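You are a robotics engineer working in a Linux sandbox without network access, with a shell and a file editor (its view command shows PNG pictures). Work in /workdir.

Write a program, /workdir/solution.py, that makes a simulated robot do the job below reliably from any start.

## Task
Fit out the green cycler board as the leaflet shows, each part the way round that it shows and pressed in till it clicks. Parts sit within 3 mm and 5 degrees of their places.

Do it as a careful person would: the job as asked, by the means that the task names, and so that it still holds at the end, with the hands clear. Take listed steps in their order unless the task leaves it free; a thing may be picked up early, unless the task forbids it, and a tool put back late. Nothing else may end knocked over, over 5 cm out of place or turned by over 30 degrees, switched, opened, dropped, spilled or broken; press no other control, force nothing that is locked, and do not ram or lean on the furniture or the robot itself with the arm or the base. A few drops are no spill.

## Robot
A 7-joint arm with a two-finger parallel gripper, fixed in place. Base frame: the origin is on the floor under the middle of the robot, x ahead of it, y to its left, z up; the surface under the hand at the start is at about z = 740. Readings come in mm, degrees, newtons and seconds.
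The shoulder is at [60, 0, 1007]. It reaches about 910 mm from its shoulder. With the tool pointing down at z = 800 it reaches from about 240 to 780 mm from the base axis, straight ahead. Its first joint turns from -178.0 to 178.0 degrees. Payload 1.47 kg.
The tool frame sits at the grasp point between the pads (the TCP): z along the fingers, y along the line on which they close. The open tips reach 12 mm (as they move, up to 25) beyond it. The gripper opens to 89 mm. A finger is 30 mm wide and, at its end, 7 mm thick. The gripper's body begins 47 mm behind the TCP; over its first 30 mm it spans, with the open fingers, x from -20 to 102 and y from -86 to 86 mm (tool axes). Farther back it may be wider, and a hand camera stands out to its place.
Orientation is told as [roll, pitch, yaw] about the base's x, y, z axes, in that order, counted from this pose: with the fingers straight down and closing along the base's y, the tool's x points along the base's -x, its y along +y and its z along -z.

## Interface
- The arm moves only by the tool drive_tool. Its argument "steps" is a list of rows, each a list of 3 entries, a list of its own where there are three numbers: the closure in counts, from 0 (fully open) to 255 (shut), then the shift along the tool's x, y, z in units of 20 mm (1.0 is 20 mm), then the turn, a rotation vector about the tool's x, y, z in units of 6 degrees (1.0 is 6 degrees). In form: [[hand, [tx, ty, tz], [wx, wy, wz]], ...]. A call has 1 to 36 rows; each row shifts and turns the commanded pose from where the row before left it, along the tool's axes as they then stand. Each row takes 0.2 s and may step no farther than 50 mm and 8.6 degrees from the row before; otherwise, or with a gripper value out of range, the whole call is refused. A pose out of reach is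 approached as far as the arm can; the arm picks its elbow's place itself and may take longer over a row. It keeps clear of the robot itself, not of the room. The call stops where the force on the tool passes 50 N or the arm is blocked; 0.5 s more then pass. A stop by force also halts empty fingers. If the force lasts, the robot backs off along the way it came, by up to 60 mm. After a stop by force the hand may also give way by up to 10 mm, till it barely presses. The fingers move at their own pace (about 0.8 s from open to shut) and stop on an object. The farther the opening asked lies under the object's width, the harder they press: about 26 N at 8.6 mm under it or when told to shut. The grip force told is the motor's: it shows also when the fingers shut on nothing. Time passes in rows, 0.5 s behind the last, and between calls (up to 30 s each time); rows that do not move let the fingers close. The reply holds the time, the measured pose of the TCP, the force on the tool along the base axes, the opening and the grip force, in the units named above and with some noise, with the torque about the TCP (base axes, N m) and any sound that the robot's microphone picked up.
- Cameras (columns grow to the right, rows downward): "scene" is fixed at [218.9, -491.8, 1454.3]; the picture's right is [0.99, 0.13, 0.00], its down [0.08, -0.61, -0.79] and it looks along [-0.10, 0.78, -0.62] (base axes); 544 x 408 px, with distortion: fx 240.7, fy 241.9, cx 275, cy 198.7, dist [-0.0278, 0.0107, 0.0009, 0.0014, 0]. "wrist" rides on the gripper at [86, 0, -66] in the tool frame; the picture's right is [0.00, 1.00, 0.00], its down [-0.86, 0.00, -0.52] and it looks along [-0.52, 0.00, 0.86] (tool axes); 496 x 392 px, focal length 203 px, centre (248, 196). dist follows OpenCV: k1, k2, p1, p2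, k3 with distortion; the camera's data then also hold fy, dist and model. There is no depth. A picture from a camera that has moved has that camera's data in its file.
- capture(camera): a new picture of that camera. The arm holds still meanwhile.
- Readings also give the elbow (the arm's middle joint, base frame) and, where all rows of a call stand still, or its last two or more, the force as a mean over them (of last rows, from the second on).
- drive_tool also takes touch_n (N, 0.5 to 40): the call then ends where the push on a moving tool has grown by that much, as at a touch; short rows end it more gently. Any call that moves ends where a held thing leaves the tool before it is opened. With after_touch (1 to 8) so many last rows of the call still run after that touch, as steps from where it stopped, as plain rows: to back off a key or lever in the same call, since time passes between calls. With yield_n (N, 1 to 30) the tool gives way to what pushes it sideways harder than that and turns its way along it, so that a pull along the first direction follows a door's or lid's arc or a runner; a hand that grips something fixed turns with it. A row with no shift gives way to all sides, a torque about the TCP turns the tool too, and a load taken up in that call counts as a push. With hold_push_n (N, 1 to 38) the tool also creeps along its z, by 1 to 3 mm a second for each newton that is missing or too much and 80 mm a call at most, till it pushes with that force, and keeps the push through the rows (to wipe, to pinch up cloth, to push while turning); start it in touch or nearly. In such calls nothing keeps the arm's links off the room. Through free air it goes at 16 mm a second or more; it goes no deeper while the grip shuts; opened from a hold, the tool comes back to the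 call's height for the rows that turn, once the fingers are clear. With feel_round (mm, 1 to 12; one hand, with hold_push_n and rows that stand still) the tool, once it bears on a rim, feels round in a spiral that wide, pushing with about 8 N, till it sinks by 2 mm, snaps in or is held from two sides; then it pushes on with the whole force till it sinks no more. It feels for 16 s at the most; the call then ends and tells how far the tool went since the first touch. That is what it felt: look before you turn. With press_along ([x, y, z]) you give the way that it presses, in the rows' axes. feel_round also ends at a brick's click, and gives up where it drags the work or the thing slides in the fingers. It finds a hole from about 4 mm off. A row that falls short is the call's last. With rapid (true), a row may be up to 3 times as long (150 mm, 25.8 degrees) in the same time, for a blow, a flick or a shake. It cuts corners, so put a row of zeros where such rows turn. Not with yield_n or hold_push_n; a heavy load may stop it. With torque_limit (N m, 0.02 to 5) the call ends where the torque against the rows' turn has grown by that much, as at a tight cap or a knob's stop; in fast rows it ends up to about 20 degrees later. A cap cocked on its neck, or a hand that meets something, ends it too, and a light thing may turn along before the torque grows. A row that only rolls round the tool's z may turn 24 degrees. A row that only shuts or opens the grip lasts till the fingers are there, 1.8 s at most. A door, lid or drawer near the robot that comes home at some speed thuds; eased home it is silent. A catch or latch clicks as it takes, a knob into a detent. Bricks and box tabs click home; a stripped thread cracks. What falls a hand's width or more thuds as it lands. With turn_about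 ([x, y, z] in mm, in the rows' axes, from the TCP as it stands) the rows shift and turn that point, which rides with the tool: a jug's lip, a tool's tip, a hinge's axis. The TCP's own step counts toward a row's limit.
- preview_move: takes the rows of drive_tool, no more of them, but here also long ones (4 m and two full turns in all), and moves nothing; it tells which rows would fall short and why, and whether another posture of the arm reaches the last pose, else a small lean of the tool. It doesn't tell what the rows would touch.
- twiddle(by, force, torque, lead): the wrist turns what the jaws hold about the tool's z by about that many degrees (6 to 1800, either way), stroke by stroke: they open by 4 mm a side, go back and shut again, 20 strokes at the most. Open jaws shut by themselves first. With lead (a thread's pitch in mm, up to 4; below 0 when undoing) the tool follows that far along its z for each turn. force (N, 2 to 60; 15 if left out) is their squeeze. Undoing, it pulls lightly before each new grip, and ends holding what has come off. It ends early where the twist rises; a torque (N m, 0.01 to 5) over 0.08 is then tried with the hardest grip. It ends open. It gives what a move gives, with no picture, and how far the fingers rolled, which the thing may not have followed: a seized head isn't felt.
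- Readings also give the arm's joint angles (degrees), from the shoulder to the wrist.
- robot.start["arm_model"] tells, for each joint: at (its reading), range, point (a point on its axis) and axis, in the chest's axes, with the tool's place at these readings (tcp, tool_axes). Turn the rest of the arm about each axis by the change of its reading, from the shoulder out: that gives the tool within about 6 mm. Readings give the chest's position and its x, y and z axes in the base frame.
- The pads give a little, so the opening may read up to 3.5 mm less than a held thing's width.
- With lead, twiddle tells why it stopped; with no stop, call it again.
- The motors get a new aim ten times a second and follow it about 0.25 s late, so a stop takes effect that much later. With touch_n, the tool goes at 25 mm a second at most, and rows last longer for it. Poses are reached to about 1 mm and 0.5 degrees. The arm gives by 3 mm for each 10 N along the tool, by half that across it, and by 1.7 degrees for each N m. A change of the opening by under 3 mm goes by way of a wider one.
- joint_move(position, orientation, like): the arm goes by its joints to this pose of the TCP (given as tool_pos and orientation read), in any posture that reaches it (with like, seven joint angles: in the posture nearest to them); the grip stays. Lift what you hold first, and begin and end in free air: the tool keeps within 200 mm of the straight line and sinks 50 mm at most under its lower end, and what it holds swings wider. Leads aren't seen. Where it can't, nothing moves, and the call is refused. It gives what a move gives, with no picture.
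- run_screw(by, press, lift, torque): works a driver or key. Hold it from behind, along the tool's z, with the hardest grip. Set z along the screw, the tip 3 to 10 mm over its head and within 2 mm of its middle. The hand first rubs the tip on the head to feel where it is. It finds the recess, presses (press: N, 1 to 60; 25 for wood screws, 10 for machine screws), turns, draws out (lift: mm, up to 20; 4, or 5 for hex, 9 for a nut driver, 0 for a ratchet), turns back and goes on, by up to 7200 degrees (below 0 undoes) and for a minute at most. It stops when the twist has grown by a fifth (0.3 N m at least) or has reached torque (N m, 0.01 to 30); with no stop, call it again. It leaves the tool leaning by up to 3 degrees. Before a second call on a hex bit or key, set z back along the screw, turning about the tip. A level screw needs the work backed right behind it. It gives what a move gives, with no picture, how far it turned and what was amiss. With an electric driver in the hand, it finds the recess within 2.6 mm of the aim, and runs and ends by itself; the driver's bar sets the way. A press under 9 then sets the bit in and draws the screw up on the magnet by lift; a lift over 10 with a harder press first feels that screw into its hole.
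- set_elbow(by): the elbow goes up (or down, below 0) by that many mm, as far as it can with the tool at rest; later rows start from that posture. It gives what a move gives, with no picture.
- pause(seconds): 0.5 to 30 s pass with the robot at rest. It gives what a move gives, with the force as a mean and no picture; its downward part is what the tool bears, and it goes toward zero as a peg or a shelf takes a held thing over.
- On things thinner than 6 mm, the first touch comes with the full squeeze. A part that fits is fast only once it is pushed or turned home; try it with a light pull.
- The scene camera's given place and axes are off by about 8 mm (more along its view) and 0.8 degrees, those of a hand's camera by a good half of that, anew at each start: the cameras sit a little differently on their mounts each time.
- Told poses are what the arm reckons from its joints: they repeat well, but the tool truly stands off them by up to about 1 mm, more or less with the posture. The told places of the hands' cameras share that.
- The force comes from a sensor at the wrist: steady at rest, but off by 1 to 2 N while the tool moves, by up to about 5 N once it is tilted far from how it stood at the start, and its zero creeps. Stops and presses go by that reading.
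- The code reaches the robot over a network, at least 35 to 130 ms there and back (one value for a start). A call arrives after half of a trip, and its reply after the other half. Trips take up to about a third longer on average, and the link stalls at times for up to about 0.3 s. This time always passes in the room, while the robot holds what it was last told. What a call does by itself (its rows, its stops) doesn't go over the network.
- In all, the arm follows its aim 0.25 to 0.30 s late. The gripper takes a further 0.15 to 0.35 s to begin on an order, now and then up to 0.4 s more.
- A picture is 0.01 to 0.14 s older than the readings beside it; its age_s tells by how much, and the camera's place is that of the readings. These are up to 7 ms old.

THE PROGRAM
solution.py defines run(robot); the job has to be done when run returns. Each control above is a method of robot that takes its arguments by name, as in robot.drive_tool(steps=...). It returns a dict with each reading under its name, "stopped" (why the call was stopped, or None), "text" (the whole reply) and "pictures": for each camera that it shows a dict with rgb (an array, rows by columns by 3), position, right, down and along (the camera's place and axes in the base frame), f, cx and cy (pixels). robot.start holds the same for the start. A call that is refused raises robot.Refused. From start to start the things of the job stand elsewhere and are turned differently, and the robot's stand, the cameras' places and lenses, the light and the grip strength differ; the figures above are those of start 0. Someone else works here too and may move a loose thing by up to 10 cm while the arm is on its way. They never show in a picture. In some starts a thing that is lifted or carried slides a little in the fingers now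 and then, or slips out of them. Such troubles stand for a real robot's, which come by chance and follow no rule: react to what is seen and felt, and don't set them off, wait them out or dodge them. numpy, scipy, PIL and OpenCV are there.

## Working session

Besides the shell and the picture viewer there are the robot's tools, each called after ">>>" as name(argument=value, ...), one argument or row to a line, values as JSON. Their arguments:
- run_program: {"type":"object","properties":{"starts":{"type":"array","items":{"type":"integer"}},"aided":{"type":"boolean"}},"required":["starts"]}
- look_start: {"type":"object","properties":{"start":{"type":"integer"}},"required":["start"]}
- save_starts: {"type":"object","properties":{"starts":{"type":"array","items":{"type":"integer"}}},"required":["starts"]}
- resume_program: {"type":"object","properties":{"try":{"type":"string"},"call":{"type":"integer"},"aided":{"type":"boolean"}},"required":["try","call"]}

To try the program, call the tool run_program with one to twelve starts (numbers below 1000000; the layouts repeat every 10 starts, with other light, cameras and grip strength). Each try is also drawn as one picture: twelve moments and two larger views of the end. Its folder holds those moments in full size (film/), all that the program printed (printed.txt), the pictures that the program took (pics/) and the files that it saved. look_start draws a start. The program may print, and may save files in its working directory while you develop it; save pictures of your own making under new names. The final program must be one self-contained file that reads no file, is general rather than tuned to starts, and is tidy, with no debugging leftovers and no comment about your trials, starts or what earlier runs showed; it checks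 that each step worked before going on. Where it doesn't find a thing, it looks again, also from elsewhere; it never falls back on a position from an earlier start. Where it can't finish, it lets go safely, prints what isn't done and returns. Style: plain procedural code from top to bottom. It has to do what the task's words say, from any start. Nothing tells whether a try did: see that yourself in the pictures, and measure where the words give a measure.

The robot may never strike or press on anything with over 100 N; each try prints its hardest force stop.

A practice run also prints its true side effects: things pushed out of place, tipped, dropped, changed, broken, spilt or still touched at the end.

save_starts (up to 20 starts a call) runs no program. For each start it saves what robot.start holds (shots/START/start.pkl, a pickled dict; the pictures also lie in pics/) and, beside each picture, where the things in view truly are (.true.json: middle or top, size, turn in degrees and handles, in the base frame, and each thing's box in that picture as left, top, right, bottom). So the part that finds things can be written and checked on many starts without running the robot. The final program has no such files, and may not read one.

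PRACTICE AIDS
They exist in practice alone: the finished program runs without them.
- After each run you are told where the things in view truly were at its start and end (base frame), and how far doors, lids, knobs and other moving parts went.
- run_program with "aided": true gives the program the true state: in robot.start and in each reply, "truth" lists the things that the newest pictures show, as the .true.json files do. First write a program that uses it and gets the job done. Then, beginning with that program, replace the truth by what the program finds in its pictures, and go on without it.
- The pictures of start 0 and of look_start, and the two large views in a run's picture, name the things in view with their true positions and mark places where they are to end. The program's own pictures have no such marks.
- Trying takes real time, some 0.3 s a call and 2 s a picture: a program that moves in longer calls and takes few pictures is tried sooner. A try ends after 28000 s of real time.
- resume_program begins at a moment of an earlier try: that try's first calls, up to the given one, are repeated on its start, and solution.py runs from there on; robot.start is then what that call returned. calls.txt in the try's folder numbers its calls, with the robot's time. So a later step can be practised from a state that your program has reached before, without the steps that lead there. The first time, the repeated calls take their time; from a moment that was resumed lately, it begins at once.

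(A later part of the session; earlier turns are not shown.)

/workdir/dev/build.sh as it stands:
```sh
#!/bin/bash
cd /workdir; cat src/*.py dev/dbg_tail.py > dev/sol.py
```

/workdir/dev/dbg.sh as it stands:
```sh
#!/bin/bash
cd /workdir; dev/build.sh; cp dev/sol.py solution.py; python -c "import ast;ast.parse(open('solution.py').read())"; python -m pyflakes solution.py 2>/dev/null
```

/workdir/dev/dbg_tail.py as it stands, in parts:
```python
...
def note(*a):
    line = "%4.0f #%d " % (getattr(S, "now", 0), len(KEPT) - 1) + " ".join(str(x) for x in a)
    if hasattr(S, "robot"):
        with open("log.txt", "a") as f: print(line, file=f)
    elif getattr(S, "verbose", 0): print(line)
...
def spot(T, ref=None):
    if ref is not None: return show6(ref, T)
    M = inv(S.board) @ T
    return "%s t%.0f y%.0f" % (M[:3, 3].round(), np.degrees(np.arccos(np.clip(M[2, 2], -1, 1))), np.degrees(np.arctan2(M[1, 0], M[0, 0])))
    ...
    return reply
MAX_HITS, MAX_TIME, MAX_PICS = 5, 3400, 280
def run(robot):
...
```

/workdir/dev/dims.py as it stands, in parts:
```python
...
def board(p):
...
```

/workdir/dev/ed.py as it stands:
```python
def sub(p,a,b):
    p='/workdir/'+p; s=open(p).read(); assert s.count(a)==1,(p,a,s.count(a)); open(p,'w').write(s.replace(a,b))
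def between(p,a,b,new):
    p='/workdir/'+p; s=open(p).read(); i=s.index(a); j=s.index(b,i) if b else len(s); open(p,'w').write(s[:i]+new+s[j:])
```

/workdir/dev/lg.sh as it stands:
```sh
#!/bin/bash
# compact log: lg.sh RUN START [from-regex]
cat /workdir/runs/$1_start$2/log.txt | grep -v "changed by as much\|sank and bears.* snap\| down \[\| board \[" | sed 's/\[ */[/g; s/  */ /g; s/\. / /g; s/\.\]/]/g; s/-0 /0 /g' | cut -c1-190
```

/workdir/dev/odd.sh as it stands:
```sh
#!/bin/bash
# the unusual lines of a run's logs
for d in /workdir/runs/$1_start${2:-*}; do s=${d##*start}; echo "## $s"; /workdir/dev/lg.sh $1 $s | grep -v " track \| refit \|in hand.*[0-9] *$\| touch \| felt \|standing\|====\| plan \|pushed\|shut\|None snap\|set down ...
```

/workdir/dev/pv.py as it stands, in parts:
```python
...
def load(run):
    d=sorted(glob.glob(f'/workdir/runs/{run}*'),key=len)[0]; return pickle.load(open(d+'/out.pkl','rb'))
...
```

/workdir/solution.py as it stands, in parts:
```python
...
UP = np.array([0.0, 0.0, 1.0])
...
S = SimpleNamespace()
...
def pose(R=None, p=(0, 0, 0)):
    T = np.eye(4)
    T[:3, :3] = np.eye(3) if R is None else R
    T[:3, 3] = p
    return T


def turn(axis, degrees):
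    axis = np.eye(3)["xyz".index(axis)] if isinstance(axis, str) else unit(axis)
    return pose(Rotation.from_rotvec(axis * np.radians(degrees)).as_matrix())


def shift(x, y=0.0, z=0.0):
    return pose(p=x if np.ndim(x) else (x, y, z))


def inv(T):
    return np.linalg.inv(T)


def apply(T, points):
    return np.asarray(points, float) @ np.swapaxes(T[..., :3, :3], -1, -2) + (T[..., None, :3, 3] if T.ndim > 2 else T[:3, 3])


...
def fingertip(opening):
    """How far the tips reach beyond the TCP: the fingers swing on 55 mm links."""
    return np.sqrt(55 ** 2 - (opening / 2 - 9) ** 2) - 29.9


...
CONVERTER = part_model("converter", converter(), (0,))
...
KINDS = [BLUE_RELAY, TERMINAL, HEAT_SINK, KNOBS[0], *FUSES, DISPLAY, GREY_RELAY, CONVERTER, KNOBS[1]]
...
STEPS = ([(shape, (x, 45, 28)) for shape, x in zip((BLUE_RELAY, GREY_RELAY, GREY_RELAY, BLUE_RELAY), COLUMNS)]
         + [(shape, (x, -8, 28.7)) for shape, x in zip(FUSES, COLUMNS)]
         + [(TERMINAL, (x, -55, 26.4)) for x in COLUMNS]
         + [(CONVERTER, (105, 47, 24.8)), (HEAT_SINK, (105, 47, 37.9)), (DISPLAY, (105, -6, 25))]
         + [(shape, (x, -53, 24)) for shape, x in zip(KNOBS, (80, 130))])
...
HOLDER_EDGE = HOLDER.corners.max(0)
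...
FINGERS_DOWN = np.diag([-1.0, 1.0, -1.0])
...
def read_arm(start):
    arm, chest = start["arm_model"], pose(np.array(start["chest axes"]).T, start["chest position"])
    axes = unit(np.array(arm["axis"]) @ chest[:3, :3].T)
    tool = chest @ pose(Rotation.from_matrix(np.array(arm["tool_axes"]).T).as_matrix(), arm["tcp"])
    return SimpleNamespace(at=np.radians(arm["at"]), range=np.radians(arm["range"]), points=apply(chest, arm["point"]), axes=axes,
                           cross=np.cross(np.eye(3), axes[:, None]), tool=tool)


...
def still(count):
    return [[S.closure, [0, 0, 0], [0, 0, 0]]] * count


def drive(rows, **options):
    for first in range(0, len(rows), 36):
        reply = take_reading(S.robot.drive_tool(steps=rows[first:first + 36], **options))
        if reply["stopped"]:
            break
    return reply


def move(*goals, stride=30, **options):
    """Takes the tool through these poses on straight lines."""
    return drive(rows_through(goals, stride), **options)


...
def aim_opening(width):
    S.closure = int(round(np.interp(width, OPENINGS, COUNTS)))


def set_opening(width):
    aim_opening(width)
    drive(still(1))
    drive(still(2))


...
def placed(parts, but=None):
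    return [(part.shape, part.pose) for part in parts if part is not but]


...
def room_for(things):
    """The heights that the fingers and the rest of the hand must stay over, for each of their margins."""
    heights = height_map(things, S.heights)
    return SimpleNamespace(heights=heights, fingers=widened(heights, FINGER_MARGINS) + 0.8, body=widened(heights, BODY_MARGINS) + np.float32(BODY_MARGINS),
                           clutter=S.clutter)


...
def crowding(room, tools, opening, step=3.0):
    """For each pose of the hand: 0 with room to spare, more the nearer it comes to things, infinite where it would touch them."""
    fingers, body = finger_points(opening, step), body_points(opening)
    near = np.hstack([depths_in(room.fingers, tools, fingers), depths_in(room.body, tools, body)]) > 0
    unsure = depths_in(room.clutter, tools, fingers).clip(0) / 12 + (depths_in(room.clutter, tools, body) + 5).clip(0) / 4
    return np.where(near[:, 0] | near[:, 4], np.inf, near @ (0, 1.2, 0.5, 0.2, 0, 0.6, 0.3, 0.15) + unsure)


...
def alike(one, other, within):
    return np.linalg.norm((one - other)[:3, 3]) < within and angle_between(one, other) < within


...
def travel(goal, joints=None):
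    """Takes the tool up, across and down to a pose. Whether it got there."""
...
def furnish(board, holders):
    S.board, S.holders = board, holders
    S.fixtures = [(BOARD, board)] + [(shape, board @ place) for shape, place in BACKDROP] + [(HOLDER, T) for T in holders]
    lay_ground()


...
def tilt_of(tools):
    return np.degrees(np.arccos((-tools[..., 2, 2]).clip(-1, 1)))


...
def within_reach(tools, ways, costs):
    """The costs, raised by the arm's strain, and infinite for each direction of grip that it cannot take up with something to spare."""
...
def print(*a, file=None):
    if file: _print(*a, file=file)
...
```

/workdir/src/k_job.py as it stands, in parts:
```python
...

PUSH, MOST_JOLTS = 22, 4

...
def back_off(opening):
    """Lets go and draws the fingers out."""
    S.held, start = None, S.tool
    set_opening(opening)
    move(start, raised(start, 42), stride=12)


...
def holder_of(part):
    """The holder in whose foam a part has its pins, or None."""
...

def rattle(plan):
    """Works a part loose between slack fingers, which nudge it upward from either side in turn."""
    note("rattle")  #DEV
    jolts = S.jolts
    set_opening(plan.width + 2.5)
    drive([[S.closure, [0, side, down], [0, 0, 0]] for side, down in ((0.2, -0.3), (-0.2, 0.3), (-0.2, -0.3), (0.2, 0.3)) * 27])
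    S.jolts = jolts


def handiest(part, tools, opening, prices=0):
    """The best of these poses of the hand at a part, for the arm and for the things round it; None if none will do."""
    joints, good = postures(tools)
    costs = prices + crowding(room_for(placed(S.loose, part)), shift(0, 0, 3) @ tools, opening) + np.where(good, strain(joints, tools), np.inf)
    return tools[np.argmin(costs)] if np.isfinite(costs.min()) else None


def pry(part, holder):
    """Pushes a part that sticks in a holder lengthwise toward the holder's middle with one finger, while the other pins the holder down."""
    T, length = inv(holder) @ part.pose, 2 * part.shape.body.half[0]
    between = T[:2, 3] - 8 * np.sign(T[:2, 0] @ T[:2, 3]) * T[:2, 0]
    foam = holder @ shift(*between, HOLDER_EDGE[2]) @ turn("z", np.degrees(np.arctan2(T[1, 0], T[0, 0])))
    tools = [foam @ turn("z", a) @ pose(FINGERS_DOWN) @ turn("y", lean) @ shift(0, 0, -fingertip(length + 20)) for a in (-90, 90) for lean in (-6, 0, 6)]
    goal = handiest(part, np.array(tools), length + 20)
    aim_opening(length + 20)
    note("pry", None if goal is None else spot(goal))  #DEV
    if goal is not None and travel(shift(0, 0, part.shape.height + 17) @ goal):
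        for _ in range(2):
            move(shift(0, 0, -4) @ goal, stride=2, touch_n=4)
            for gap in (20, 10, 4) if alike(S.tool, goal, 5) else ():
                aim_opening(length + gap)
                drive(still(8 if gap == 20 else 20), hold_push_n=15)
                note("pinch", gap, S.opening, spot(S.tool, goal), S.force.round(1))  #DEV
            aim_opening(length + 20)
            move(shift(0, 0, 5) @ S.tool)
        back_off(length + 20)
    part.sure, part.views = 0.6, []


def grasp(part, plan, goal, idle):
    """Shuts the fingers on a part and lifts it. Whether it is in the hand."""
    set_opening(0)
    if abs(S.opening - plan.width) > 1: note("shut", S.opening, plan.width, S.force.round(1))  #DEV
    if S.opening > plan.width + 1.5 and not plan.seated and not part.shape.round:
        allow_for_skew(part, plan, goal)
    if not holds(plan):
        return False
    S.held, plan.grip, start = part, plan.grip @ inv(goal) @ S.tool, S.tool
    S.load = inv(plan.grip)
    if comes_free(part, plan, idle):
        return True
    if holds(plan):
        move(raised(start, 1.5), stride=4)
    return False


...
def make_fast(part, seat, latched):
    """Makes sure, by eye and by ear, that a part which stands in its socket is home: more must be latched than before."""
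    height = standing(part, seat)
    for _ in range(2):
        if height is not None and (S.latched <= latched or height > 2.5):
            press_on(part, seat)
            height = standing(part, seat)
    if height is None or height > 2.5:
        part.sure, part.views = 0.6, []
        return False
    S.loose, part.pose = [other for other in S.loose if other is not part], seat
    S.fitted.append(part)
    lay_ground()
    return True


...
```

```bash
cd /workdir; for s in 1 11 21 31 41; do echo "## $s"; dev/lg.sh 056 $s | grep -v " track \| refit \|in hand\| touch \|standing" | cut -c1-150; done; python dev/rel.py 056_start1 056_start11 056_start21 056_start31 056_start41 2>&1 | tail -30
```

```text
## 1
 123 #20 stock 17 29 [-0.7 3.8 -0.4 0 -0.1 0.4]
 123 #20 ==== step converter
 123 #20 plan converter 1.7 seat [328 80 17] t0 y-85 tilt 10.0 10.0 [46 46] carry 0.8 press 1.6
 176 #21 lifted [0 0 0] 34.8 [1 0.8 -5.1] 0.52
 181 #21 hang [-0.2 -0.6 -0.3] 0.0
 190 #22 truth [('conver', [781.0, 97.0, 760.0], -132.0, 0)]
 210 #24 pry [328 74 33] t180 y-177
 226 #24 pinch 20 80.8 [-0.4 -1.9 3.2 1 -0.4 0.5] [-5.6 -2.6 14.6]
 231 #24 pinch 10 70.5 [-0.1 1.1 -1.5 0.4 -0.5 0 ] [-0.6 -0.5 16.1]
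 236 #24 pinch 4 64.5 [-0.1 1.9 -3.5 0.2 -0.3 0.3] [-1.3 -0.4 17 ]
 241 #24 pinch 20 81.5 [-1.4 -3.2 14.1 0.6 0 0.4] [-5.8 -5.4 8.3]
 246 #24 > stopped in row 16: the held thing left the tool None [-1 0.6 8.5] 70.0
 246 #24 pinch 10 70.0 [1.5 1.4 2.2 0.6 -0.4 0.5] [-1 0.6 8.5]
 247 #24 > stopped in row 1: the held thing left the tool None [-0.6 0.5 8.7] 61.2
 247 #24 pinch 4 61.2 [1.9 1.9 -3.4 0.5 -0.4 0.4] [-0.6 0.5 8.7]
 261 #25 truth [('conver', [766.0, 104.0, 760.0], -133.0, 0)]
 281 #27 plan converter 1.1 seat [311 76 17] t0 y-88 tilt 0.0 0.0 [46 46] carry 0.6 press 1.1
 299 #28 > stopped in row 11: the held thing left the tool None [-0.1 -0.6 0 ] 0.0
 309 #29 truth [('conver', [765.0, 106.0, 760.0], -133.0, 0)]
 337 #32 pry [310 69 33] t180 y-178
 350 #32 pinch 20 80.8 [0.2 0.5 2.3 0.9 -0.3 0.1] [-5.8 -1.1 14.5]
 355 #32 pinch 10 70.5 [-1.8 1.4 -1.1 0.6 -0.4 0.1] [-1.4 -1 12.9]
 360 #32 pinch 4 64.5 [-0.7 3.4 -2.6 0.3 -0.4 0 ] [0.3 1.9 12.3]
 365 #32 pinch 20 82.5 [-2.4 -0.1 16.8 -0.3 -0.2 -0.4] [-2.4 -2.5 10.4]
 370 #32 pinch 10 82.5 [-2.4 0.7 16.4 -0.4 -0.3 -0.4] [-3.5 -1.6 13.8]
 374 #32 pinch 4 82.8 [-2.9 0.6 16.5 -0.5 -0.3 -0.5] [-4.8 -1.7 14.8]
 379 #32 > stopped in row 6: the held thing left the tool None [0 -1.1 0 ] 88.8
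 387 #33 truth [('conver', [766.0, 104.0, 760.0], -133.0, 0)]
 408 #35 plan converter 1.3 seat [311 77 17] t0 y-88 tilt 0.0 0.0 [68 68] carry 0.7 press 1.3
 442 #37 felt [0.1 -0.2 -0.5 0.1 0.1 0.2] [0.9 -0.6 0 ] 1
 447 #38 result True
 449 #38 end; cpu 53 fitted 1
## 11
 123 #20 stock 17 28 [-3.9 2.2 -1.2 -0.4 -0.4 0.3]
 123 #20 ==== step converter
 123 #20 plan converter 1.7 seat [328 79 17] t1 y-86 tilt 11.0 10.0 [46 46] carry 0.8 press 1.6
 174 #21 lifted [0 0 0] 35.5 [0.2 0.7 -3.3] 0.37
 180 #21 hang [-0.1 0.3 -1 ] 0.0
 189 #22 truth [('conver', [784.0, 98.0, 760.0], -131.0, 0)]
 207 #24 pry [328 75 33] t180 y-176
 251 #28 plan converter 1.7 seat [328 83 17] t0 y-86 tilt 10.0 10.0 [46 46] carry 0.8 press 1.6
 274 #29 > stopped in row 11: the held thing left the tool None [0.3 0.5 -0.9] 0.0
 285 #30 truth [('conver', [782.0, 106.0, 760.0], -131.0, 0)]
 305 #32 pry [321 80 33] t180 y-176
 322 #32 pinch 20 81.1 [0 -1.3 3.2 0.7 -0.3 0.3] [-5.5 -2.2 14.8]
 328 #32 pinch 10 70.5 [-0.2 1.4 -1.4 0.1 -0.3 0.1] [-3.5 0.3 14.7]
 333 #32 pinch 4 64.0 [1.4 3.3 -3.2 0 -0.3 -0.1] [-3.8 2.8 15.9]
 337 #32 pinch 20 81.1 [-1.9 -2.2 12.9 0.4 -0.2 -0.2] [-5.1 -5.6 8 ]
 343 #32 pinch 10 73.9 [-1.3 -0.6 6 0.5 -0.5 -0.2] [-3.3 -3.4 15.5]
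 348 #32 pinch 4 69.2 [-1.3 1.2 1.6 0.3 -0.7 -0.3] [0.5 -1.2 15 ]
 363 #33 truth [('conver', [774.0, 108.0, 760.0], -132.0, 0)]
 382 #35 plan converter 1.9 seat [313 84 17] t0 y-87 tilt 10.0 10.0 [68 68] carry 0.8 press 1.7
 418 #37 felt [-0.1 -0.3 -1.1 0.3 0.2 -0.3] [0.4 0.4 -1 ] 1
 423 #38 result True
 424 #38 end; cpu 54 fitted 1
## 21
 126 #20 stock 17 30 [-2.9 0.2 7.9 -0.3 -0.2 -0.9]
 126 #20 ==== step converter
 126 #20 plan converter 1.7 seat [328 79 17] t1 y-86 tilt 11.0 10.0 [46 46] carry 0.8 press 1.6
 175 #21 > stopped in row 11: the held thing left the tool None [-0.5 -0.8 -1.2] 1.2
 184 #22 truth [('conver', [783.0, 99.0, 760.0], -131.0, 0)]
 193 #23 pry [328 75 33] t180 y-176
 214 #25 plan converter 1.7 seat [327 83 16] t0 y-86 tilt 10.0 10.0 [46 46] carry 0.8 press 1.6
 240 #26 > stopped in row 7: the held thing left the tool None [1.2 0.9 -4.3] 36.0
 242 #26 > stopped in row 3: F passed its limit at 50 N (the readings are from af None [-0.4 -0.3 1.2] 0.0
 243 #26 > stopped in row 1: F passed its limit at 50 N (the readings are from af None [0 -0.8 -0.1] 46.0
 254 #27 truth [('conver', [781.0, 101.0, 760.0], -131.0, 0)]
 282 #30 pry [325 76 33] t180 y-176
 296 #30 pinch 20 80.4 [-0.3 -2.6 4 0.6 -0.1 -0.1] [-6.7 -3.9 15.3]
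 302 #30 pinch 10 70.4 [0.7 0.2 0.5 0.3 -0.2 0 ] [-3.7 -0.3 13.2]
 307 #30 pinch 4 64.8 [1.1 1.2 -2.1 0.2 -0.4 0 ] [-2.4 0.8 15 ]
 312 #30 pinch 20 80.8 [-0.7 -2.2 11 0.4 -0.2 -0.1] [-1.8 -3.6 4 ]
 319 #30 > stopped in row 20: the held thing left the tool None [-4.9 -0.1 9.4] 68.8
 319 #30 pinch 10 68.8 [0.6 0.6 1.7 0.1 -0.3 -0.3] [-4.9 -0.1 9.4]
 321 #30 > stopped in row 9: the held thing left the tool None [-3.4 0.8 5.6] 63.2
 321 #30 pinch 4 63.2 [1.8 -0.1 -1.9 0.4 -0.3 -0.4] [-3.4 0.8 5.6]
 335 #31 truth [('conver', [769.0, 104.0, 760.0], -130.0, 0)]
 344 #32 plan converter 1.3 seat [313 77 16] t0 y-85 tilt 0.0 0.0 [68 68] carry 0.7 press 1.3
 363 #33 > stopped in row 8: the held thing left the tool None [-0.5 -1.3 -0.2] 34.8
 372 #34 truth [('conver', [769.0, 103.0, 760.0], -130.0, 0)]
 400 #37 pry [315 69 33] t180 y-175
 413 #37 pinch 20 80.4 [-1.2 -1.3 3.1 1 -0.4 0.2] [-6.6 -2.3 14.8]
 418 #37 pinch 10 70.4 [-1.7 0.9 -0.5 0.7 -0.5 0.1] [-3.6 -1.1 15.6]
 423 #37 pinch 4 64.4 [-1.2 2.2 -2.3 0.3 -0.5 -0.1] [-1.5 0.8 16.1]
 428 #37 pinch 20 81.2 [-2.6 -0.9 15.4 -0.1 -0.3 0.2] [-2.3 -2.8 6.3]
 433 #37 pinch 10 72.8 [-2.1 5.6 4.4 -1.3 -0.3 -0.2] [4.2 2.8 12 ]
 436 #37 > stopped in row 10: the held thing left the tool None [1.5 0.8 2.8] 63.2
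 436 #37 pinch 4 63.2 [-0.2 2.7 -1.9 0.3 -0.2 0.1] [1.5 0.8 2.8]
 450 #38 truth [('conver', [768.0, 101.0, 760.0], -130.0, 0)]
 468 #40 plan converter 1.6 seat [315 74 16] t1 y-86 tilt 1.0 0.0 [68 68] carry 0.7 press 1.3
 493 #41 > stopped in row 8: the held thing left the tool None [-0.4 -1 -0.7] 3.6
 505 #42 truth [('conver', [768.0, 99.0, 760.0], -131.0, 0)]
 533 #45 pry [317 65 33] t180 y-176
 546 #45 pinch 20 80.8 [-0.3 1.3 2.4 0.6 0 0.3] [-6.3 -0.9 15.1]
 551 #45 pinch 10 70.4 [-1.4 2 -1 0 -0.2 0 ] [-4.3 -2.6 15.6]
 557 #45 pinch 4 64.8 [-2 2.9 -1.8 0.2 -0.2 0 ] [-2.6 -3.1 18.1]
 562 #45 pinch 20 82.4 [-2.3 0.1 16.9 -0.3 -0.3 0.1] [0 -1.5 6.7]
 567 #45 pinch 10 82.4 [-2.9 0.6 17.1 -0.4 -0.2 0 ] [-0.1 -2.6 13.4]
 572 #45 pinch 4 82.4 [-3.1 0.6 17.1 -0.4 -0.3 0 ] [-2.4 -2.2 14.9]
 576 #45 > stopped in row 6: the held thing left the tool None [0.6 -0.1 0.2] 68.4
 585 #46 truth [('conver', [770.0, 97.0, 760.0], -131.0, 0)]
 612 #49 plan converter 2.9 seat [319 73 17] t1 y-86 tilt 19.0 20.0 [68 68] carry 1.2 press 2.4
 654 #51 felt [0.1 0.2 -0.1 -0.2 0 0.1] [0 -0.9 -0.3] 1
 660 #52 result True
 661 #52 end; cpu 64 fitted 1
## 31
 125 #20 stock 17 29 [-1 -2.8 -5.8 0.2 0.3 0.1]
 125 #20 ==== step converter
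 125 #20 plan converter 1.7 seat [328 78 17] t1 y-86 tilt 10.0 10.0 [46 46] carry 0.8 press 1.6
 176 #21 lifted [0 0 0] 36.0 [1.6 0.9 -5.6] 0.47
 181 #21 hang [0.2 -0.1 0.2] 0.0
 190 #22 truth [('conver', [783.0, 96.0, 760.0], -131.0, 0)]
 209 #24 pry [330 73 33] t180 y-176
 228 #24 pinch 20 80.5 [0.2 -2.3 2.2 0.9 -0.3 0.1] [-3.4 -1.7 14.8]
 234 #24 pinch 10 70.5 [0.7 1.2 -2.1 -0.1 -0.1 0.4] [-5 1.9 15.3]
 238 #24 > stopped in row 13: F passed its limit at 50 N (the readings are from a None [-0.3 0.9 3 ] 60.8
 238 #24 pinch 4 60.8 [2.2 1.1 -4.2 0.6 -0.5 0.1] [-0.3 0.9 3 ]
 244 #24 pinch 20 81.2 [0.4 -2.2 2.6 1 -0.5 0.2] [-5.5 -2.2 14.6]
 249 #24 pinch 10 70.0 [0.1 -2.3 -2.4 0.9 -0.8 0.2] [-5.7 -2.4 15.1]
 254 #24 pinch 4 64.0 [0.3 -0.5 -4 0.6 -0.8 0.2] [-1.5 -1 15.8]
 261 #24 no way [329 73 83] t179 y-176 [320 78 81] t180 y22
 261 #24 unfold [9 75 -9 22 8 83 -134]
 271 #25 truth [('conver', [763.0, 104.0, 762.0], -130.0, 1)]
 279 #26 truth [('conver', [760.0, 106.0, 762.0], -129.0, 0)]
 291 #27 truth [('conver', [758.0, 107.0, 762.0], -128.0, 0)]
 299 #28 plan converter 10.2 rest [306 71 32] t178 y96 tilt 31.0 60.0 [46 46] carry 0.9 press 1.7
 336 #32 pry [304 63 33] t180 y-173
 353 #32 pinch 20 80.0 [-1.2 0.2 1.2 0.9 -0.3 0 ] [-6.2 -0.1 14.5]
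 358 #32 pinch 10 70.8 [-1.8 1.6 -1.7 0.3 -0.7 -0.3] [-2.5 0.1 15 ]
 363 #32 pinch 4 65.2 [-1.6 2.8 -3.2 0.1 -0.7 -0.5] [-1.6 2.4 14.8]
 368 #32 pinch 20 81.5 [-2.7 0 14.4 -0.3 -0.2 0.1] [0.6 0.3 3.2]
 372 #32 > stopped in row 19: F passed its limit at 50 N (the readings are from a None [-1.4 0.7 7.6] 71.2
 372 #32 pinch 10 71.2 [-2.7 2.4 2.4 -0.3 -0.1 0.1] [-1.4 0.7 7.6]
 374 #32 > stopped in row 1: the held thing left the tool None [-1.1 2 9.2] 62.8
 374 #32 pinch 4 62.8 [-1.6 4.9 -3.3 0.1 -0.5 -0.1] [-1.1 2 9.2]
 387 #33 truth [('conver', [757.0, 106.0, 760.0], -128.0, 0)]
 415 #36 plan converter 1.1 seat [304 70 17] t1 y-83 tilt 1.0 0.0 [46 46] carry 0.6 press 1.1
 438 #37 > stopped in row 11: the held thing left the tool None [-0.3 0.2 0.2] 0.0
 448 #38 truth [('conver', [758.0, 109.0, 760.0], -128.0, 0)]
 457 #39 pry [303 64 33] t180 y-173
 468 #39 pinch 20 80.8 [-0.4 1.4 1.1 0.8 0 0.7] [-6.3 0.4 14.6]
 474 #39 pinch 10 70.8 [-1.7 1.6 -1.6 0.6 -0.3 0.2] [-1.3 0.5 14 ]
 479 #39 pinch 4 64.8 [-1.3 3.5 -3.4 0.3 -0.2 0.1] [-0.8 1.9 15.1]
 485 #39 pinch 20 82.0 [-2.3 -1.1 15.1 0.1 -0.3 -0.3] [-2.6 -2.8 8.4]
 490 #39 pinch 10 82.5 [-2.4 -1.3 15.2 0 -0.4 -0.2] [-6.9 -3.1 15.1]
 494 #39 pinch 4 82.5 [-2.4 -1.3 15.2 0 -0.4 -0.2] [-7 -3 15]
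 499 #39 > stopped in row 6: the held thing left the tool None [0.7 0.9 2 ] 77.5
 507 #40 truth [('conver', [756.0, 108.0, 760.0], -127.0, 0)]
 536 #43 plan converter 1.1 seat [301 70 17] t0 y-82 tilt 0.0 0.0 [46 46] carry 0.6 press 1.1
 542 #44 lost red knob [341 -51 17] t1 y-91
 574 #45 felt [-0.1 -0.3 -0.5 0.2 -0.3 -0.1] [-0.6 0.7 -0.1] 1
 579 #46 result True
 580 #46 end; cpu 61 fitted 1
## 41
 120 #20 stock 17 30 [1.4 1.4 8 0.3 -0.5 0.5]
 120 #20 ==== step converter
 120 #20 plan converter 1.7 seat [328 79 17] t0 y-85 tilt 10.0 10.0 [46 46] carry 0.8 press 1.6
 167 #21 lifted [0 0 0] 36.0 [-0.3 -1.1 -1.4] 0.34
 173 #21 hang [0 -0.2 0.3] 0.0
 182 #22 truth [('conver', [780.0, 95.0, 760.0], -131.0, 0)]
 209 #25 pry [328 71 33] t180 y-176
 223 #25 pinch 20 80.8 [0.3 -1.3 1.5 0.6 -0.1 0.3] [-6 -1.6 14.5]
 228 #25 pinch 10 70.8 [0 1.4 -0.7 -0.1 -0.2 0.2] [-1.4 1 14.4]
 232 #25 > stopped in row 16: the held thing left the tool None [-0.5 1.4 3.4] 61.6
 232 #25 pinch 4 61.6 [2.4 4.3 -4.6 -0.3 -0.2 0 ] [-0.5 1.4 3.4]
 237 #25 pinch 20 80.4 [1.2 0.4 0.9 0.4 -0.3 0.2] [-6 -0.9 14.5]
 242 #25 pinch 10 69.6 [0.3 -0.8 -2.9 0.7 -0.3 0.3] [-6 -1.7 15.2]
 248 #25 pinch 4 64.4 [0.2 0.2 -4.4 0.5 -0.3 0 ] [-3.7 -1.3 15 ]
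 262 #26 truth [('conver', [767.0, 100.0, 760.0], -132.0, 0)]
 289 #29 plan converter 1.1 seat [315 73 17] t1 y-87 tilt 1.0 0.0 [46 46] carry 0.6 press 1.1
 327 #31 felt [-0.1 -0.1 0.1 0.1 0 0 ] [0.1 -0.2 0.6] 1
 332 #32 result True
 333 #32 end; cpu 50 fitted 1
056_start1 21(1): 47.0 102.1 -85.0 | 22(3): 46.1 102.0 -84.8 | 25(8): 46.6 102.4 -85.1 | 29(4): 46.7 101.9 -84.9
056_start11 21(1): 46.8 102.1 -85.0 | 22(8): 46.6 102.0 -84.8 | 30(3): 44.9 101.5 -85.2 | 33(4): 47.1 100.4 -85.5
056_start21 21(1): 46.8 102.3 -84.9 | 22(5): 46.8 101.9 -85.1 | 27(4): 47.1 102.0 -84.9 | 31(3): 46.0 101.8 -84.7 | 34(4): 46.2 101.7 -84.9 | 38(4): 46.6 101.7 -84.9 | 42(4): 47.5 101.9 -84.9 | 46(5): 48.6 99.8 -85.3
056_start31 21(1): 46.8 102.0 -84.9 | 22(3): 46.3 101.9 -84.7 | 25(1): 45.9 102.1 -85.4 | 26(1): 47.0 101.7 -85.2 | 27(6): 45.5 101.7 -84.9 | 33(5): 46.1 101.8 -84.9 | 38(2): 47.3 101.6 -85.1 | 40(5): 46.5 100.3 -85.4
056_start41 21(1): 47.0 102.1 -84.9 | 22(4): 46.4 101.8 -84.8 | 26(5): 47.3 99.7 -85.1
```

```bash
cd /workdir; grep -A8 " pry " runs/056_start11/log.txt | head -12; grep -A6 " pry " runs/056_start21/log.txt | head -8; grep -A12 " pry " runs/056_start1/log.txt | head -14; grep -n "" runs/056_start11/calls.txt | sed -n 100,125p | cut -c1-200
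```

```text
 207 #24 pry [328.  75.  33.] t180 y-176
 224 #25 refit converter 1 [328.  83.  16.] t0 y-86 c0.90 e0.87 lead 0.06
 233 #26 refit converter 2 [328.  83.  17.] t0 y-86 c1.06 e0.69 lead 0.08
 243 #27 refit converter 3 [328.  83.  17.] t0 y-86 c1.02 e0.71 lead 0.10
 251 #28 refit converter 4 [328.  83.  17.] t0 y-86 c0.96 e0.72 lead 0.10
 251 #28 plan converter 1.7 seat [328.  83.  17.] t0 y-86 tilt 10.0 10.0 [46. 46.] carry 0.8 press 1.6
 260 #29 track [-0.1  0.1 -0.1  0.5] c0.85 e0.78
 274 #29    > stopped in row 11: the held thing left the tool None [ 0.3  0.5 -0.9] 0.0
 285 #30    truth [('conver', [782.0, 106.0, 760.0], -131.0, 0)]
--
 305 #32 pry [321.  80.  33.] t180 y-176
 320 #32    > stopped in row 18: F changed by as much as was asked None [0.3 0.3 1. ] 78.1
 193 #23 pry [328.  75.  33.] t180 y-176
 206 #24 refit converter 1 [327.  84.  17.] t0 y-86 c0.89 e0.84 lead 0.05
 214 #25 refit converter 2 [327.  83.  16.] t0 y-86 c1.07 e0.71 lead 0.10
 214 #25 plan converter 1.7 seat [327.  83.  16.] t0 y-86 tilt 10.0 10.0 [46. 46.] carry 0.8 press 1.6
 227 #26 track [-0.1 -0.1  0.1  0.7] c0.83 e0.78
 240 #26    > stopped in row 7: the held thing left the tool None [ 1.2  0.9 -4.3] 36.0
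 242 #26    > stopped in row 3: F passed its limit at 50 N (the readings are from af None [-0.4 -0.3  1.2] 0.0
--
 210 #24 pry [328.  74.  33.] t180 y-177
 223 #24    > stopped in row 18: F changed by as much as was asked None [ 0.  -0.6  0.6] 77.5
 226 #24 pinch 20 80.8 [-0.4 -1.9  3.2  1.  -0.4  0.5] [-5.6 -2.6 14.6]
 231 #24 pinch 10 70.5 [-0.1  1.1 -1.5  0.4 -0.5 -0. ] [-0.6 -0.5 16.1]
 236 #24 pinch 4 64.5 [-0.1  1.9 -3.5  0.2 -0.3  0.3] [-1.3 -0.4 17. ]
 239 #24    > stopped in row 2: F changed by as much as was asked None [ 0.7 -0.6  1.5] 77.5
 241 #24 pinch 20 81.5 [-1.4 -3.2 14.1  0.6  0.   0.4] [-5.8 -5.4  8.3]
 246 #24    > stopped in row 16: the held thing left the tool None [-1.   0.6  8.5] 70.0
 246 #24 pinch 10 70.0 [ 1.5  1.4  2.2  0.6 -0.4  0.5] [-1.   0.6  8.5]
 247 #24    > stopped in row 1: the held thing left the tool None [-0.6  0.5  8.7] 61.2
 247 #24 pinch 4 61.2 [ 1.9  1.9 -3.4  0.5 -0.4  0.4] [-0.6  0.5  8.7]
 261 #25    truth [('conver', [766.0, 104.0, 760.0], -133.0, 0)]
 261 #25 refit converter 1 [311.  76.  17.] t0 y-88 c0.85 e0.82 lead 0.09
--
100:100 189.1 s capture
101:101 190.6 s drive_tool
102:102 193.1 s joint_move
103:103 195.5 s joint_move
104:104 196.5 s drive_tool
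105:105 197.3 s drive_tool
106:106 197.4 s capture
107:107 199.0 s drive_tool
108:108 202.2 s joint_move
109:109 205.3 s joint_move
110:110 206.3 s drive_tool
111:111 207.2 s drive_tool
112:112 207.2 s capture
113:113 209.2 s drive_tool
114:114 211.6 s joint_move
115:115 214.0 s joint_move
116:116 216.3 s joint_move
117:117 217.6 s drive_tool
118:118 220.2 s joint_move
119:119 222.6 s joint_move
120:120 223.7 s drive_tool
121:121 224.5 s drive_tool
122:122 224.6 s capture
123:123 226.1 s drive_tool
124:124 228.5 s joint_move
125:125 230.9 s joint_move
```

```bash
cd /workdir; cat > /tmp/e2.py <<'EOF'
import sys; sys.path.insert(0,'dev')
from ed import *
K='src/k_job.py'
between(K,'def rattle(plan):','def grasp(','''def rattle(plan):
    """Works a part loose between slack fingers, which nudge it upward from either side in turn."""
    note("rattle")  #DEV
    set_opening(plan.width + 2.5)
    drive([[S.closure, [0, side, down], [0, 0, 0]] for side, down in ((0.2, -0.3), (-0.2, 0.3), (-0.2, -0.3), (0.2, 0.3)) * 27])


def handiest(part, tools, opening, prices):
    """The best of these poses of the hand at a part, for the arm and for the things round it; None if none will do."""
    costs = prices + crowding(room_for(placed(S.loose, part)), shift(0, 0, 2) @ tools, opening)
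    costs = within_reach(tools, np.arange(len(tools)), costs)
    return tools[np.argmin(costs)] if np.isfinite(costs.min()) else None


def pry(part, holder):
    """Pushes a part that sticks in a holder lengthwise toward the holder's middle with one finger, while the other pins the holder down."""
    T, length = inv(holder) @ part.pose, 2 * part.shape.body.half[0]
    between = T[:2, 3] - 8 * np.sign(T[:2, 0] @ T[:2, 3]) * T[:2, 0]
    over = holder @ shift(*between, HOLDER_EDGE[2] + 2) @ turn("z", np.degrees(np.arctan2(T[1, 0], T[0, 0])))
    tools = np.array([over @ turn("z", a) @ pose(FINGERS_DOWN) @ turn("y", lean) @ shift(0, 0, -fingertip(length + 20))
                      for a in (-90, 90) for lean in (-12, -6, 0, 6, 12)])
    goal = handiest(part, tools, length + 20, tilt_of(tools) / 20)
    aim_opening(length + 20)
    note("pry", None if goal is None else spot(goal))  #DEV
    if goal is not None and travel(shift(0, 0, part.shape.height + 12) @ goal):
        move(shift(0, 0, -6) @ goal, stride=2, touch_n=4)
        if alike(S.tool, goal, 4):
            for gap, rows in ((20, 8), (10, 20), (4, 20)):
                aim_opening(length + gap)
                drive(still(rows), hold_push_n=15)
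                note("pinch", gap, S.opening, spot(S.tool, goal), S.force.round(1))  #DEV
        aim_opening(length + 20)
        move(shift(0, 0, 5) @ S.tool)
        back_off(length + 20)
    part.sure, part.views = 0.6, []


''')
sub(K,'PUSH, MOST_JOLTS = 22, 4','PUSH, MOST_JOLTS = 22, 8')
sub(K,'''    S.loose, part.pose = [other for other in S.loose if other is not part], seat
''','''    S.loose, S.jolts, part.pose = [other for other in S.loose if other is not part], 0, seat
''')
sub('dev/dbg_tail.py','MAX_HITS, MAX_TIME, MAX_PICS = 5,','MAX_HITS, MAX_TIME, MAX_PICS = 10,')
EOF
python /tmp/e2.py; dev/dbg.sh; python - <<'EOF'
import sys,pickle,numpy as np
sys.path.insert(0,'/workdir'); import solution as s
from solution import *
st=pickle.load(open('shots/1/start.pkl','rb')); o=pickle.load(open('runs/056_start11/out.pkl','rb'))
vars(S).update(arm=read_arm(st), loose=[], fitted=[], clutter=o['clutter'], failures=[])
furnish(o['board'],o['holders'])
for n in (24,32):
    L=o['views'][n]['loose']; S.loose=[SimpleNamespace(shape=[k for k in KINDS if k.name==a][0],pose=T) for a,T in L]
    c=[p for p in S.loose if p.shape is CONVERTER][0]
    s.travel=lambda g:(print('travel',g.round(2)),False)[1]
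    S.verbose=1
    pry(c,holder_of(c))
# press_on reach for all seats on all layouts
import glob
for r in ['048_start70','048_start71','048_start72','036_start63','036_start64','048_start75','035_start56','048_start77','035_start58','036_start69']:
    o=pickle.load(open(f'runs/{r}/out.pkl','rb')); S.loose=[]; S.clutter=o['clutter']
    S.fitted=[SimpleNamespace(shape=k,pose=o['board']@shift(at)) for k,at in STEPS]
    furnish(o['board'],o['holders']); out=[]
    for p in S.fitted:
        top = apply(p.pose, (0, 0, p.shape.height))
        tools = np.array([shift(top + UP * fingertip(0)) @ pose(S.board[:3, :3]) @ turn("z", a) @ pose(FINGERS_DOWN) for a in range(0, 360, 30)])
        out.append(handiest(p, tools, 0, np.abs(tools[:, :3, 0] @ S.board[:3, 0])) is not None)
    print(r,''.join('+' if x else '-' for x in out))
EOF
```

```text
   0 #-1 pry [327.  75.  35.] t174 y4
travel [[  0.8  -0.7   0.1 776.3]
 [ -0.7  -0.8  -0.1  92.8]
 [  0.1   0.   -1.  800.2]
 [  0.    0.    0.    1. ]]
   0 #-1 pry [319.  80.  35.] t174 y4
travel [[  0.8  -0.7   0.1 774.5]
 [ -0.7  -0.8  -0.1 101.2]
 [  0.1   0.   -1.  800.2]
 [  0.    0.    0.    1. ]]
048_start70 ++++++++++++-++++
048_start71 ++++++++++++-++++
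048_start72 ++++++++++++-++++
036_start63 ++++++++++++-++++
036_start64 ++++++++++++-++++
048_start75 ++++++++++++-++++
035_start56 ++++++++++++-++++
048_start77 ++++++++++++-++++
035_start58 ++++++++++++-++++
036_start69 ++++++++++++-++++
```

```bash
cd /workdir
dev/dbg.sh
```

```text
(no output)
```

>>> run_program(
  starts=[73,74,76,78,79],
)

```text
start 73: the program ran to its end; ended at 1138 s after 786 calls; force stops 0; side effects: none; picture: runs/057_start73/film.png
truly, at the start (base frame, mm): blue relay middle [375.0, 102.0, 758.0], turned 56.0 degrees; red fuse middle [491.0, 11.0, 744.0], turned 126.0 degrees; terminal block middle [812.0, -152.0, 753.0], turned -60.0 degrees; grey relay middle [455.0, 446.0, 758.0], turned -4.0 degrees; yellow fuse middle [324.0, 128.0, 744.0], turned 139.0 degrees; terminal block middle [531.0, -34.0, 753.0], turned -20.0 degrees; grey relay middle [221.0, 229.0, 758.0], turned 134.0 degrees; blue fuse middle [386.0, 206.0, 747.0], turned -24.0 degrees; terminal block middle [598.0, -133.0, 753.0], turned 30.0 degrees; blue relay middle [263.0, 190.0, 758.0], turned -151.0 degrees; green fuse middle [431.0, 56.0, 744.0], turned 109.0 degrees; terminal block middle [728.0, 40.0, 748.0], turned -127.0 degrees; converter module middle [769.0, 3.0, 760.0], turned -45.0 degrees; display module middle [916.0, 63.0, 750.0], turned 143.0 degrees; red knob middle [568.0, -73.0, 748.0], turned -167.0 degrees; white knob middle [631.0, -172.0, 748.0], turned 58.0 degrees
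truly, at the end (base frame, mm): blue relay middle [507.0, 250.0, 776.0], turned -44.0 degrees; red fuse middle [470.0, 212.0, 774.0], turned 135.0 degrees; terminal block middle [472.0, 144.0, 771.0], turned -45.0 degrees; grey relay middle [542.0, 214.0, 776.0], turned -45.0 degrees; yellow fuse middle [505.0, 177.0, 774.0], turned 135.0 degrees; terminal block middle [436.0, 179.0, 771.0], turned -45.0 degrees; grey relay middle [578.0, 179.0, 776.0], turned -45.0 degrees; blue fuse middle [540.0, 141.0, 774.0], turned 135.0 degrees; terminal block middle [507.0, 108.0, 771.0], turned -45.0 degrees; blue relay middle [613.0, 144.0, 776.0], turned -45.0 degrees; green fuse middle [576.0, 106.0, 774.0], turned 135.0 degrees; terminal block middle [542.0, 73.0, 771.0], turned -45.0 degrees; converter module middle [671.0, 88.0, 768.0], turned -45.0 degrees; display module middle [634.0, 51.0, 768.0], turned -45.0 degrees; red knob middle [583.0, 35.0, 772.0], turned -29.0 degrees; white knob middle [618.0, 0.0, 772.0], turned -35.0 degrees

start 74: the program ran to its end; ended at 1325 s after 843 calls; force stops 0; side effects: none; picture: runs/057_start74/film.png
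truly, at the start (base frame, mm): blue relay middle [84.0, 486.0, 758.0], turned -132.0 degrees; red fuse middle [421.0, 104.0, 744.0], turned 123.0 degrees; terminal block middle [463.0, 68.0, 753.0], turned -94.0 degrees; grey relay middle [226.0, 564.0, 758.0], turned 173.0 degrees; yellow fuse middle [267.0, 286.0, 744.0], turned -83.0 degrees; terminal block middle [586.0, 112.0, 753.0], turned -159.0 degrees; grey relay middle [314.0, 210.0, 758.0], turned 41.0 degrees; blue fuse middle [256.0, 215.0, 744.0], turned -149.0 degrees; terminal block middle [620.0, 145.0, 751.0], turned 153.0 degrees; blue relay middle [378.0, 612.0, 758.0], turned -142.0 degrees; green fuse middle [303.0, 336.0, 746.0], turned -135.0 degrees; terminal block middle [364.0, 157.0, 753.0], turned -20.0 degrees; converter module middle [810.0, 195.0, 750.0], turned 42.0 degrees; display module middle [634.0, -117.0, 749.0], turned 50.0 degrees; red knob middle [597.0, 65.0, 765.0], turned -120.0 degrees; white knob middle [469.0, 238.0, 764.0], turned -113.0 degrees
truly, at the end (base frame, mm): blue relay middle [401.0, 355.0, 776.0], turned -45.0 degrees; red fuse middle [364.0, 318.0, 774.0], turned 135.0 degrees; terminal block middle [330.0, 285.0, 771.0], turned -44.0 degrees; grey relay middle [472.0, 285.0, 776.0], turned -45.0 degrees; yellow fuse middle [399.0, 283.0, 774.0], turned 135.0 degrees; terminal block middle [401.0, 214.0, 771.0], turned -45.0 degrees; grey relay middle [436.0, 320.0, 776.0], turned -45.0 degrees; blue fuse middle [434.0, 247.0, 774.0], turned 135.0 degrees; terminal block middle [436.0, 179.0, 771.0], turned -45.0 degrees; blue relay middle [507.0, 250.0, 776.0], turned -45.0 degrees; green fuse middle [470.0, 212.0, 774.0], turned 135.0 degrees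; terminal block middle [366.0, 250.0, 771.0], turned -45.0 degrees; converter module middle [565.0, 194.0, 768.0], turned -45.0 degrees; display module middle [527.0, 157.0, 769.0], turned -45.0 degrees; red knob middle [477.0, 141.0, 772.0], turned -62.0 degrees; white knob middle [512.0, 106.0, 772.0], turned 166.0 degrees

start 76: the program ran to its end; ended at 2393 s after 1532 calls; force stops 0; side effects: none; picture: runs/057_start76/film.png
truly, at the start (base frame, mm): blue relay middle [373.0, 524.0, 758.0], turned -137.0 degrees; red fuse middle [165.0, 308.0, 744.0], turned -67.0 degrees; terminal block middle [728.0, -177.0, 753.0], turned 47.0 degrees; grey relay middle [450.0, 490.0, 758.0], turned -34.0 degrees; yellow fuse middle [181.0, 363.0, 744.0], turned -111.0 degrees; terminal block middle [549.0, -28.0, 753.0], turned 34.0 degrees; grey relay middle [368.0, 145.0, 753.0], turned -161.0 degrees; blue fuse middle [245.0, 221.0, 744.0], turned 69.0 degrees; terminal block middle [465.0, 65.0, 753.0], turned -113.0 degrees; blue relay middle [324.0, 499.0, 758.0], turned 18.0 degrees; green fuse middle [332.0, 157.0, 744.0], turned 161.0 degrees; converter module middle [835.0, -52.0, 753.0], turned -133.0 degrees; display module middle [716.0, -40.0, 760.0], turned -45.0 degrees; white knob middle [449.0, 12.0, 748.0], turned -39.0 degrees; heat sink middle [858.0, 95.0, 751.0], turned -39.0 degrees; relay holder middle [317.0, 345.0, 748.0], turned -45.0 degrees
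truly, at the end (base frame, mm): blue relay middle [578.0, 179.0, 776.0], turned -45.0 degrees; red fuse middle [434.0, 247.0, 774.0], turned 135.0 degrees; terminal block middle [507.0, 108.0, 771.0], turned -44.0 degrees; grey relay middle [507.0, 250.0, 776.0], turned -45.0 degrees; yellow fuse middle [469.0, 212.0, 774.0], turned 135.0 degrees; terminal block middle [401.0, 214.0, 771.0], turned -45.0 degrees; grey relay middle [542.0, 214.0, 776.0], turned -45.0 degrees; blue fuse middle [505.0, 177.0, 774.0], turned -45.0 degrees; terminal block middle [436.0, 179.0, 771.0], turned -45.0 degrees; blue relay middle [472.0, 285.0, 776.0], turned -45.0 degrees; green fuse middle [540.0, 141.0, 774.0], turned 135.0 degrees; terminal block middle [472.0, 144.0, 771.0], turned -45.0 degrees; converter module middle [636.0, 124.0, 768.0], turned -45.0 degrees; display module middle [716.0, -40.0, 760.0], turned -45.0 degrees; red knob middle [875.0, -6.0, 748.0], turned 16.0 degrees; white knob middle [449.0, 12.0, 748.0], turned -39.0 degrees
ABORT hits 0 t 2393 pics 282

start 78: the program ran to its end; ended at 1107 s after 760 calls; force stops 0; side effects: none; picture: runs/057_start78/film.png
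truly, at the start (base frame, mm): blue relay middle [412.0, 619.0, 758.0], turned 93.0 degrees; red fuse middle [330.0, 271.0, 744.0], turned 174.0 degrees; terminal block middle [894.0, 145.0, 753.0], turned 88.0 degrees; grey relay middle [414.0, 445.0, 758.0], turned -131.0 degrees; yellow fuse middle [353.0, 219.0, 744.0], turned -52.0 degrees; terminal block middle [565.0, -48.0, 753.0], turned 59.0 degrees; grey relay middle [370.0, 400.0, 758.0], turned -125.0 degrees; blue fuse middle [190.0, 328.0, 744.0], turned 48.0 degrees; terminal block middle [780.0, 24.0, 753.0], turned -126.0 degrees; blue relay middle [194.0, 507.0, 758.0], turned 18.0 degrees; green fuse middle [96.0, 504.0, 744.0], turned -138.0 degrees; terminal block middle [624.0, -104.0, 753.0], turned 86.0 degrees; converter module middle [519.0, 86.0, 750.0], turned -139.0 degrees; display module middle [777.0, 152.0, 755.0], turned 31.0 degrees; red knob middle [650.0, 220.0, 764.0], turned 112.0 degrees; white knob middle [450.0, 66.0, 748.0], turned 81.0 degrees
truly, at the end (base frame, mm): blue relay middle [542.0, 285.0, 776.0], turned -45.0 degrees; red fuse middle [399.0, 353.0, 774.0], turned 135.0 degrees; terminal block middle [472.0, 214.0, 771.0], turned -45.0 degrees; grey relay middle [472.0, 356.0, 776.0], turned -45.0 degrees; yellow fuse middle [434.0, 318.0, 774.0], turned 135.0 degrees; terminal block middle [401.0, 285.0, 771.0], turned -45.0 degrees; grey relay middle [507.0, 321.0, 776.0], turned -45.0 degrees; blue fuse middle [469.0, 283.0, 774.0], turned 135.0 degrees; terminal block middle [366.0, 320.0, 771.0], turned -45.0 degrees; blue relay middle [436.0, 391.0, 776.0], turned -45.0 degrees; green fuse middle [505.0, 247.0, 774.0], turned 135.0 degrees; terminal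 block middle [436.0, 250.0, 771.0], turned -45.0 degrees; converter module middle [600.0, 230.0, 768.0], turned -45.0 degrees; display module middle [563.0, 192.0, 768.0], turned -45.0 degrees; red knob middle [512.0, 177.0, 772.0], turned -62.0 degrees; white knob middle [547.0, 141.0, 772.0], turned 84.0 degrees

start 79: the program ran to its end; ended at 2360 s after 1904 calls; force stops 0; side effects: none; picture: runs/057_start79/film.png
truly, at the start (base frame, mm): blue relay middle [375.0, 136.0, 753.0], turned 117.0 degrees; red fuse middle [336.0, 367.0, 745.0], turned 44.0 degrees; terminal block middle [616.0, -147.0, 753.0], turned 27.0 degrees; grey relay middle [294.0, 614.0, 758.0], turned 84.0 degrees; yellow fuse middle [254.0, 248.0, 744.0], turned 147.0 degrees; terminal block middle [307.0, 194.0, 753.0], turned -69.0 degrees; grey relay middle [214.0, 558.0, 758.0], turned -24.0 degrees; blue fuse middle [134.0, 323.0, 744.0], turned 15.0 degrees; terminal block middle [658.0, -108.0, 748.0], turned 27.0 degrees; blue relay middle [100.0, 446.0, 755.0], turned 132.0 degrees; green fuse middle [429.0, 563.0, 744.0], turned -156.0 degrees; converter module middle [442.0, 105.0, 754.0], turned -115.0 degrees; display module middle [517.0, 59.0, 754.0], turned -175.0 degrees; red knob middle [499.0, 138.0, 764.0], turned 42.0 degrees; white knob middle [577.0, 91.0, 750.0], turned 56.0 degrees; heat sink middle [734.0, 129.0, 756.0], turned -159.0 degrees
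truly, at the end (base frame, mm): blue relay middle [507.0, 250.0, 776.0], turned -45.0 degrees; red fuse middle [364.0, 318.0, 774.0], turned 135.0 degrees; terminal block middle [616.0, -147.0, 753.0], turned 27.0 degrees; grey relay middle [472.0, 285.0, 776.0], turned -45.0 degrees; yellow fuse middle [399.0, 283.0, 774.0], turned 135.0 degrees; terminal block middle [307.0, 194.0, 753.0], turned -69.0 degrees; grey relay middle [436.0, 320.0, 776.0], turned -45.0 degrees; blue fuse middle [134.0, 324.0, 744.0], turned 15.0 degrees; terminal block middle [658.0, -108.0, 748.0], turned 27.0 degrees; blue relay middle [401.0, 356.0, 776.0], turned -46.0 degrees; green fuse middle [429.0, 563.0, 744.0], turned -156.0 degrees; converter module middle [442.0, 105.0, 754.0], turned -115.0 degrees; display module middle [517.0, 59.0, 754.0], turned -175.0 degrees; red knob middle [499.0, 138.0, 764.0], turned 42.0 degrees; white knob middle [577.0, 91.0, 750.0], turned 56.0 degrees; heat sink middle [734.0, 129.0, 756.0], turned -159.0 degrees
Not done: the blue fuse at x = -25, y = -8 mm on the board.
Not done: the green fuse at x = 25, y = -8 mm on the board.
Not done: the terminal block at x = -125, y = -55 mm on the board.
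Not done: the terminal block at x = -75, y = -55 mm on the board.
Not done: the terminal block at x = -25, y = -55 mm on the board.
Not done: the terminal block at x = 25, y = -55 mm on the board.
Not done: the converter at x = 105, y = 47 mm on the board.
Not done: the heat sink at x = 105, y = 47 mm on the board.
Not done: the display at x = 105, y = -6 mm on the board.
Not done: the red knob at x = 80, y = -53 mm on the board.
Not done: the white knob at x = 130, y = -53 mm on the board.
```

```bash
cd /workdir; dev/odd.sh 057 79 40; dev/lg.sh 057 79 | grep "====" | head -40
```

```text
## 79
 557 #45 lost blue fuse [-286 -169 21] t180 y45
 940 #45 lost converter [81 -104 29] t180 y45
1264 #45 lost white knob [186 -17 17] t180 y45
1492 #45 checked 6 6
2359 #45 checked 6 6
2360 #45 end; cpu 478 fitted 6
 128 #20 ==== step 0 blue relay
 198 #23 ==== step 1 grey relay
 244 #26 ==== step 2 grey relay
 291 #29 ==== step 3 blue relay
 371 #35 ==== step 4 red fuse
 466 #41 ==== step 5 yellow fuse
 518 #44 ==== step 6 blue fuse
 766 #45 ==== step 7 green fuse
 815 #45 ==== step 8 terminal block
 850 #45 ==== step 9 terminal block
 883 #45 ==== step 10 terminal block
 915 #45 ==== step 11 terminal block
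 915 #45 ==== step 12 converter
1150 #45 ==== step 14 display
1195 #45 ==== step 15 red knob
1239 #45 ==== step 16 white knob
1492 #45 ==== step 6 blue fuse
1685 #45 ==== step 7 green fuse
1733 #45 ==== step 8 terminal block
1766 #45 ==== step 9 terminal block
1802 #45 ==== step 10 terminal block
1839 #45 ==== step 11 terminal block
1839 #45 ==== step 12 converter
2039 #45 ==== step 14 display
2090 #45 ==== step 15 red knob
2143 #45 ==== step 16 white knob
```

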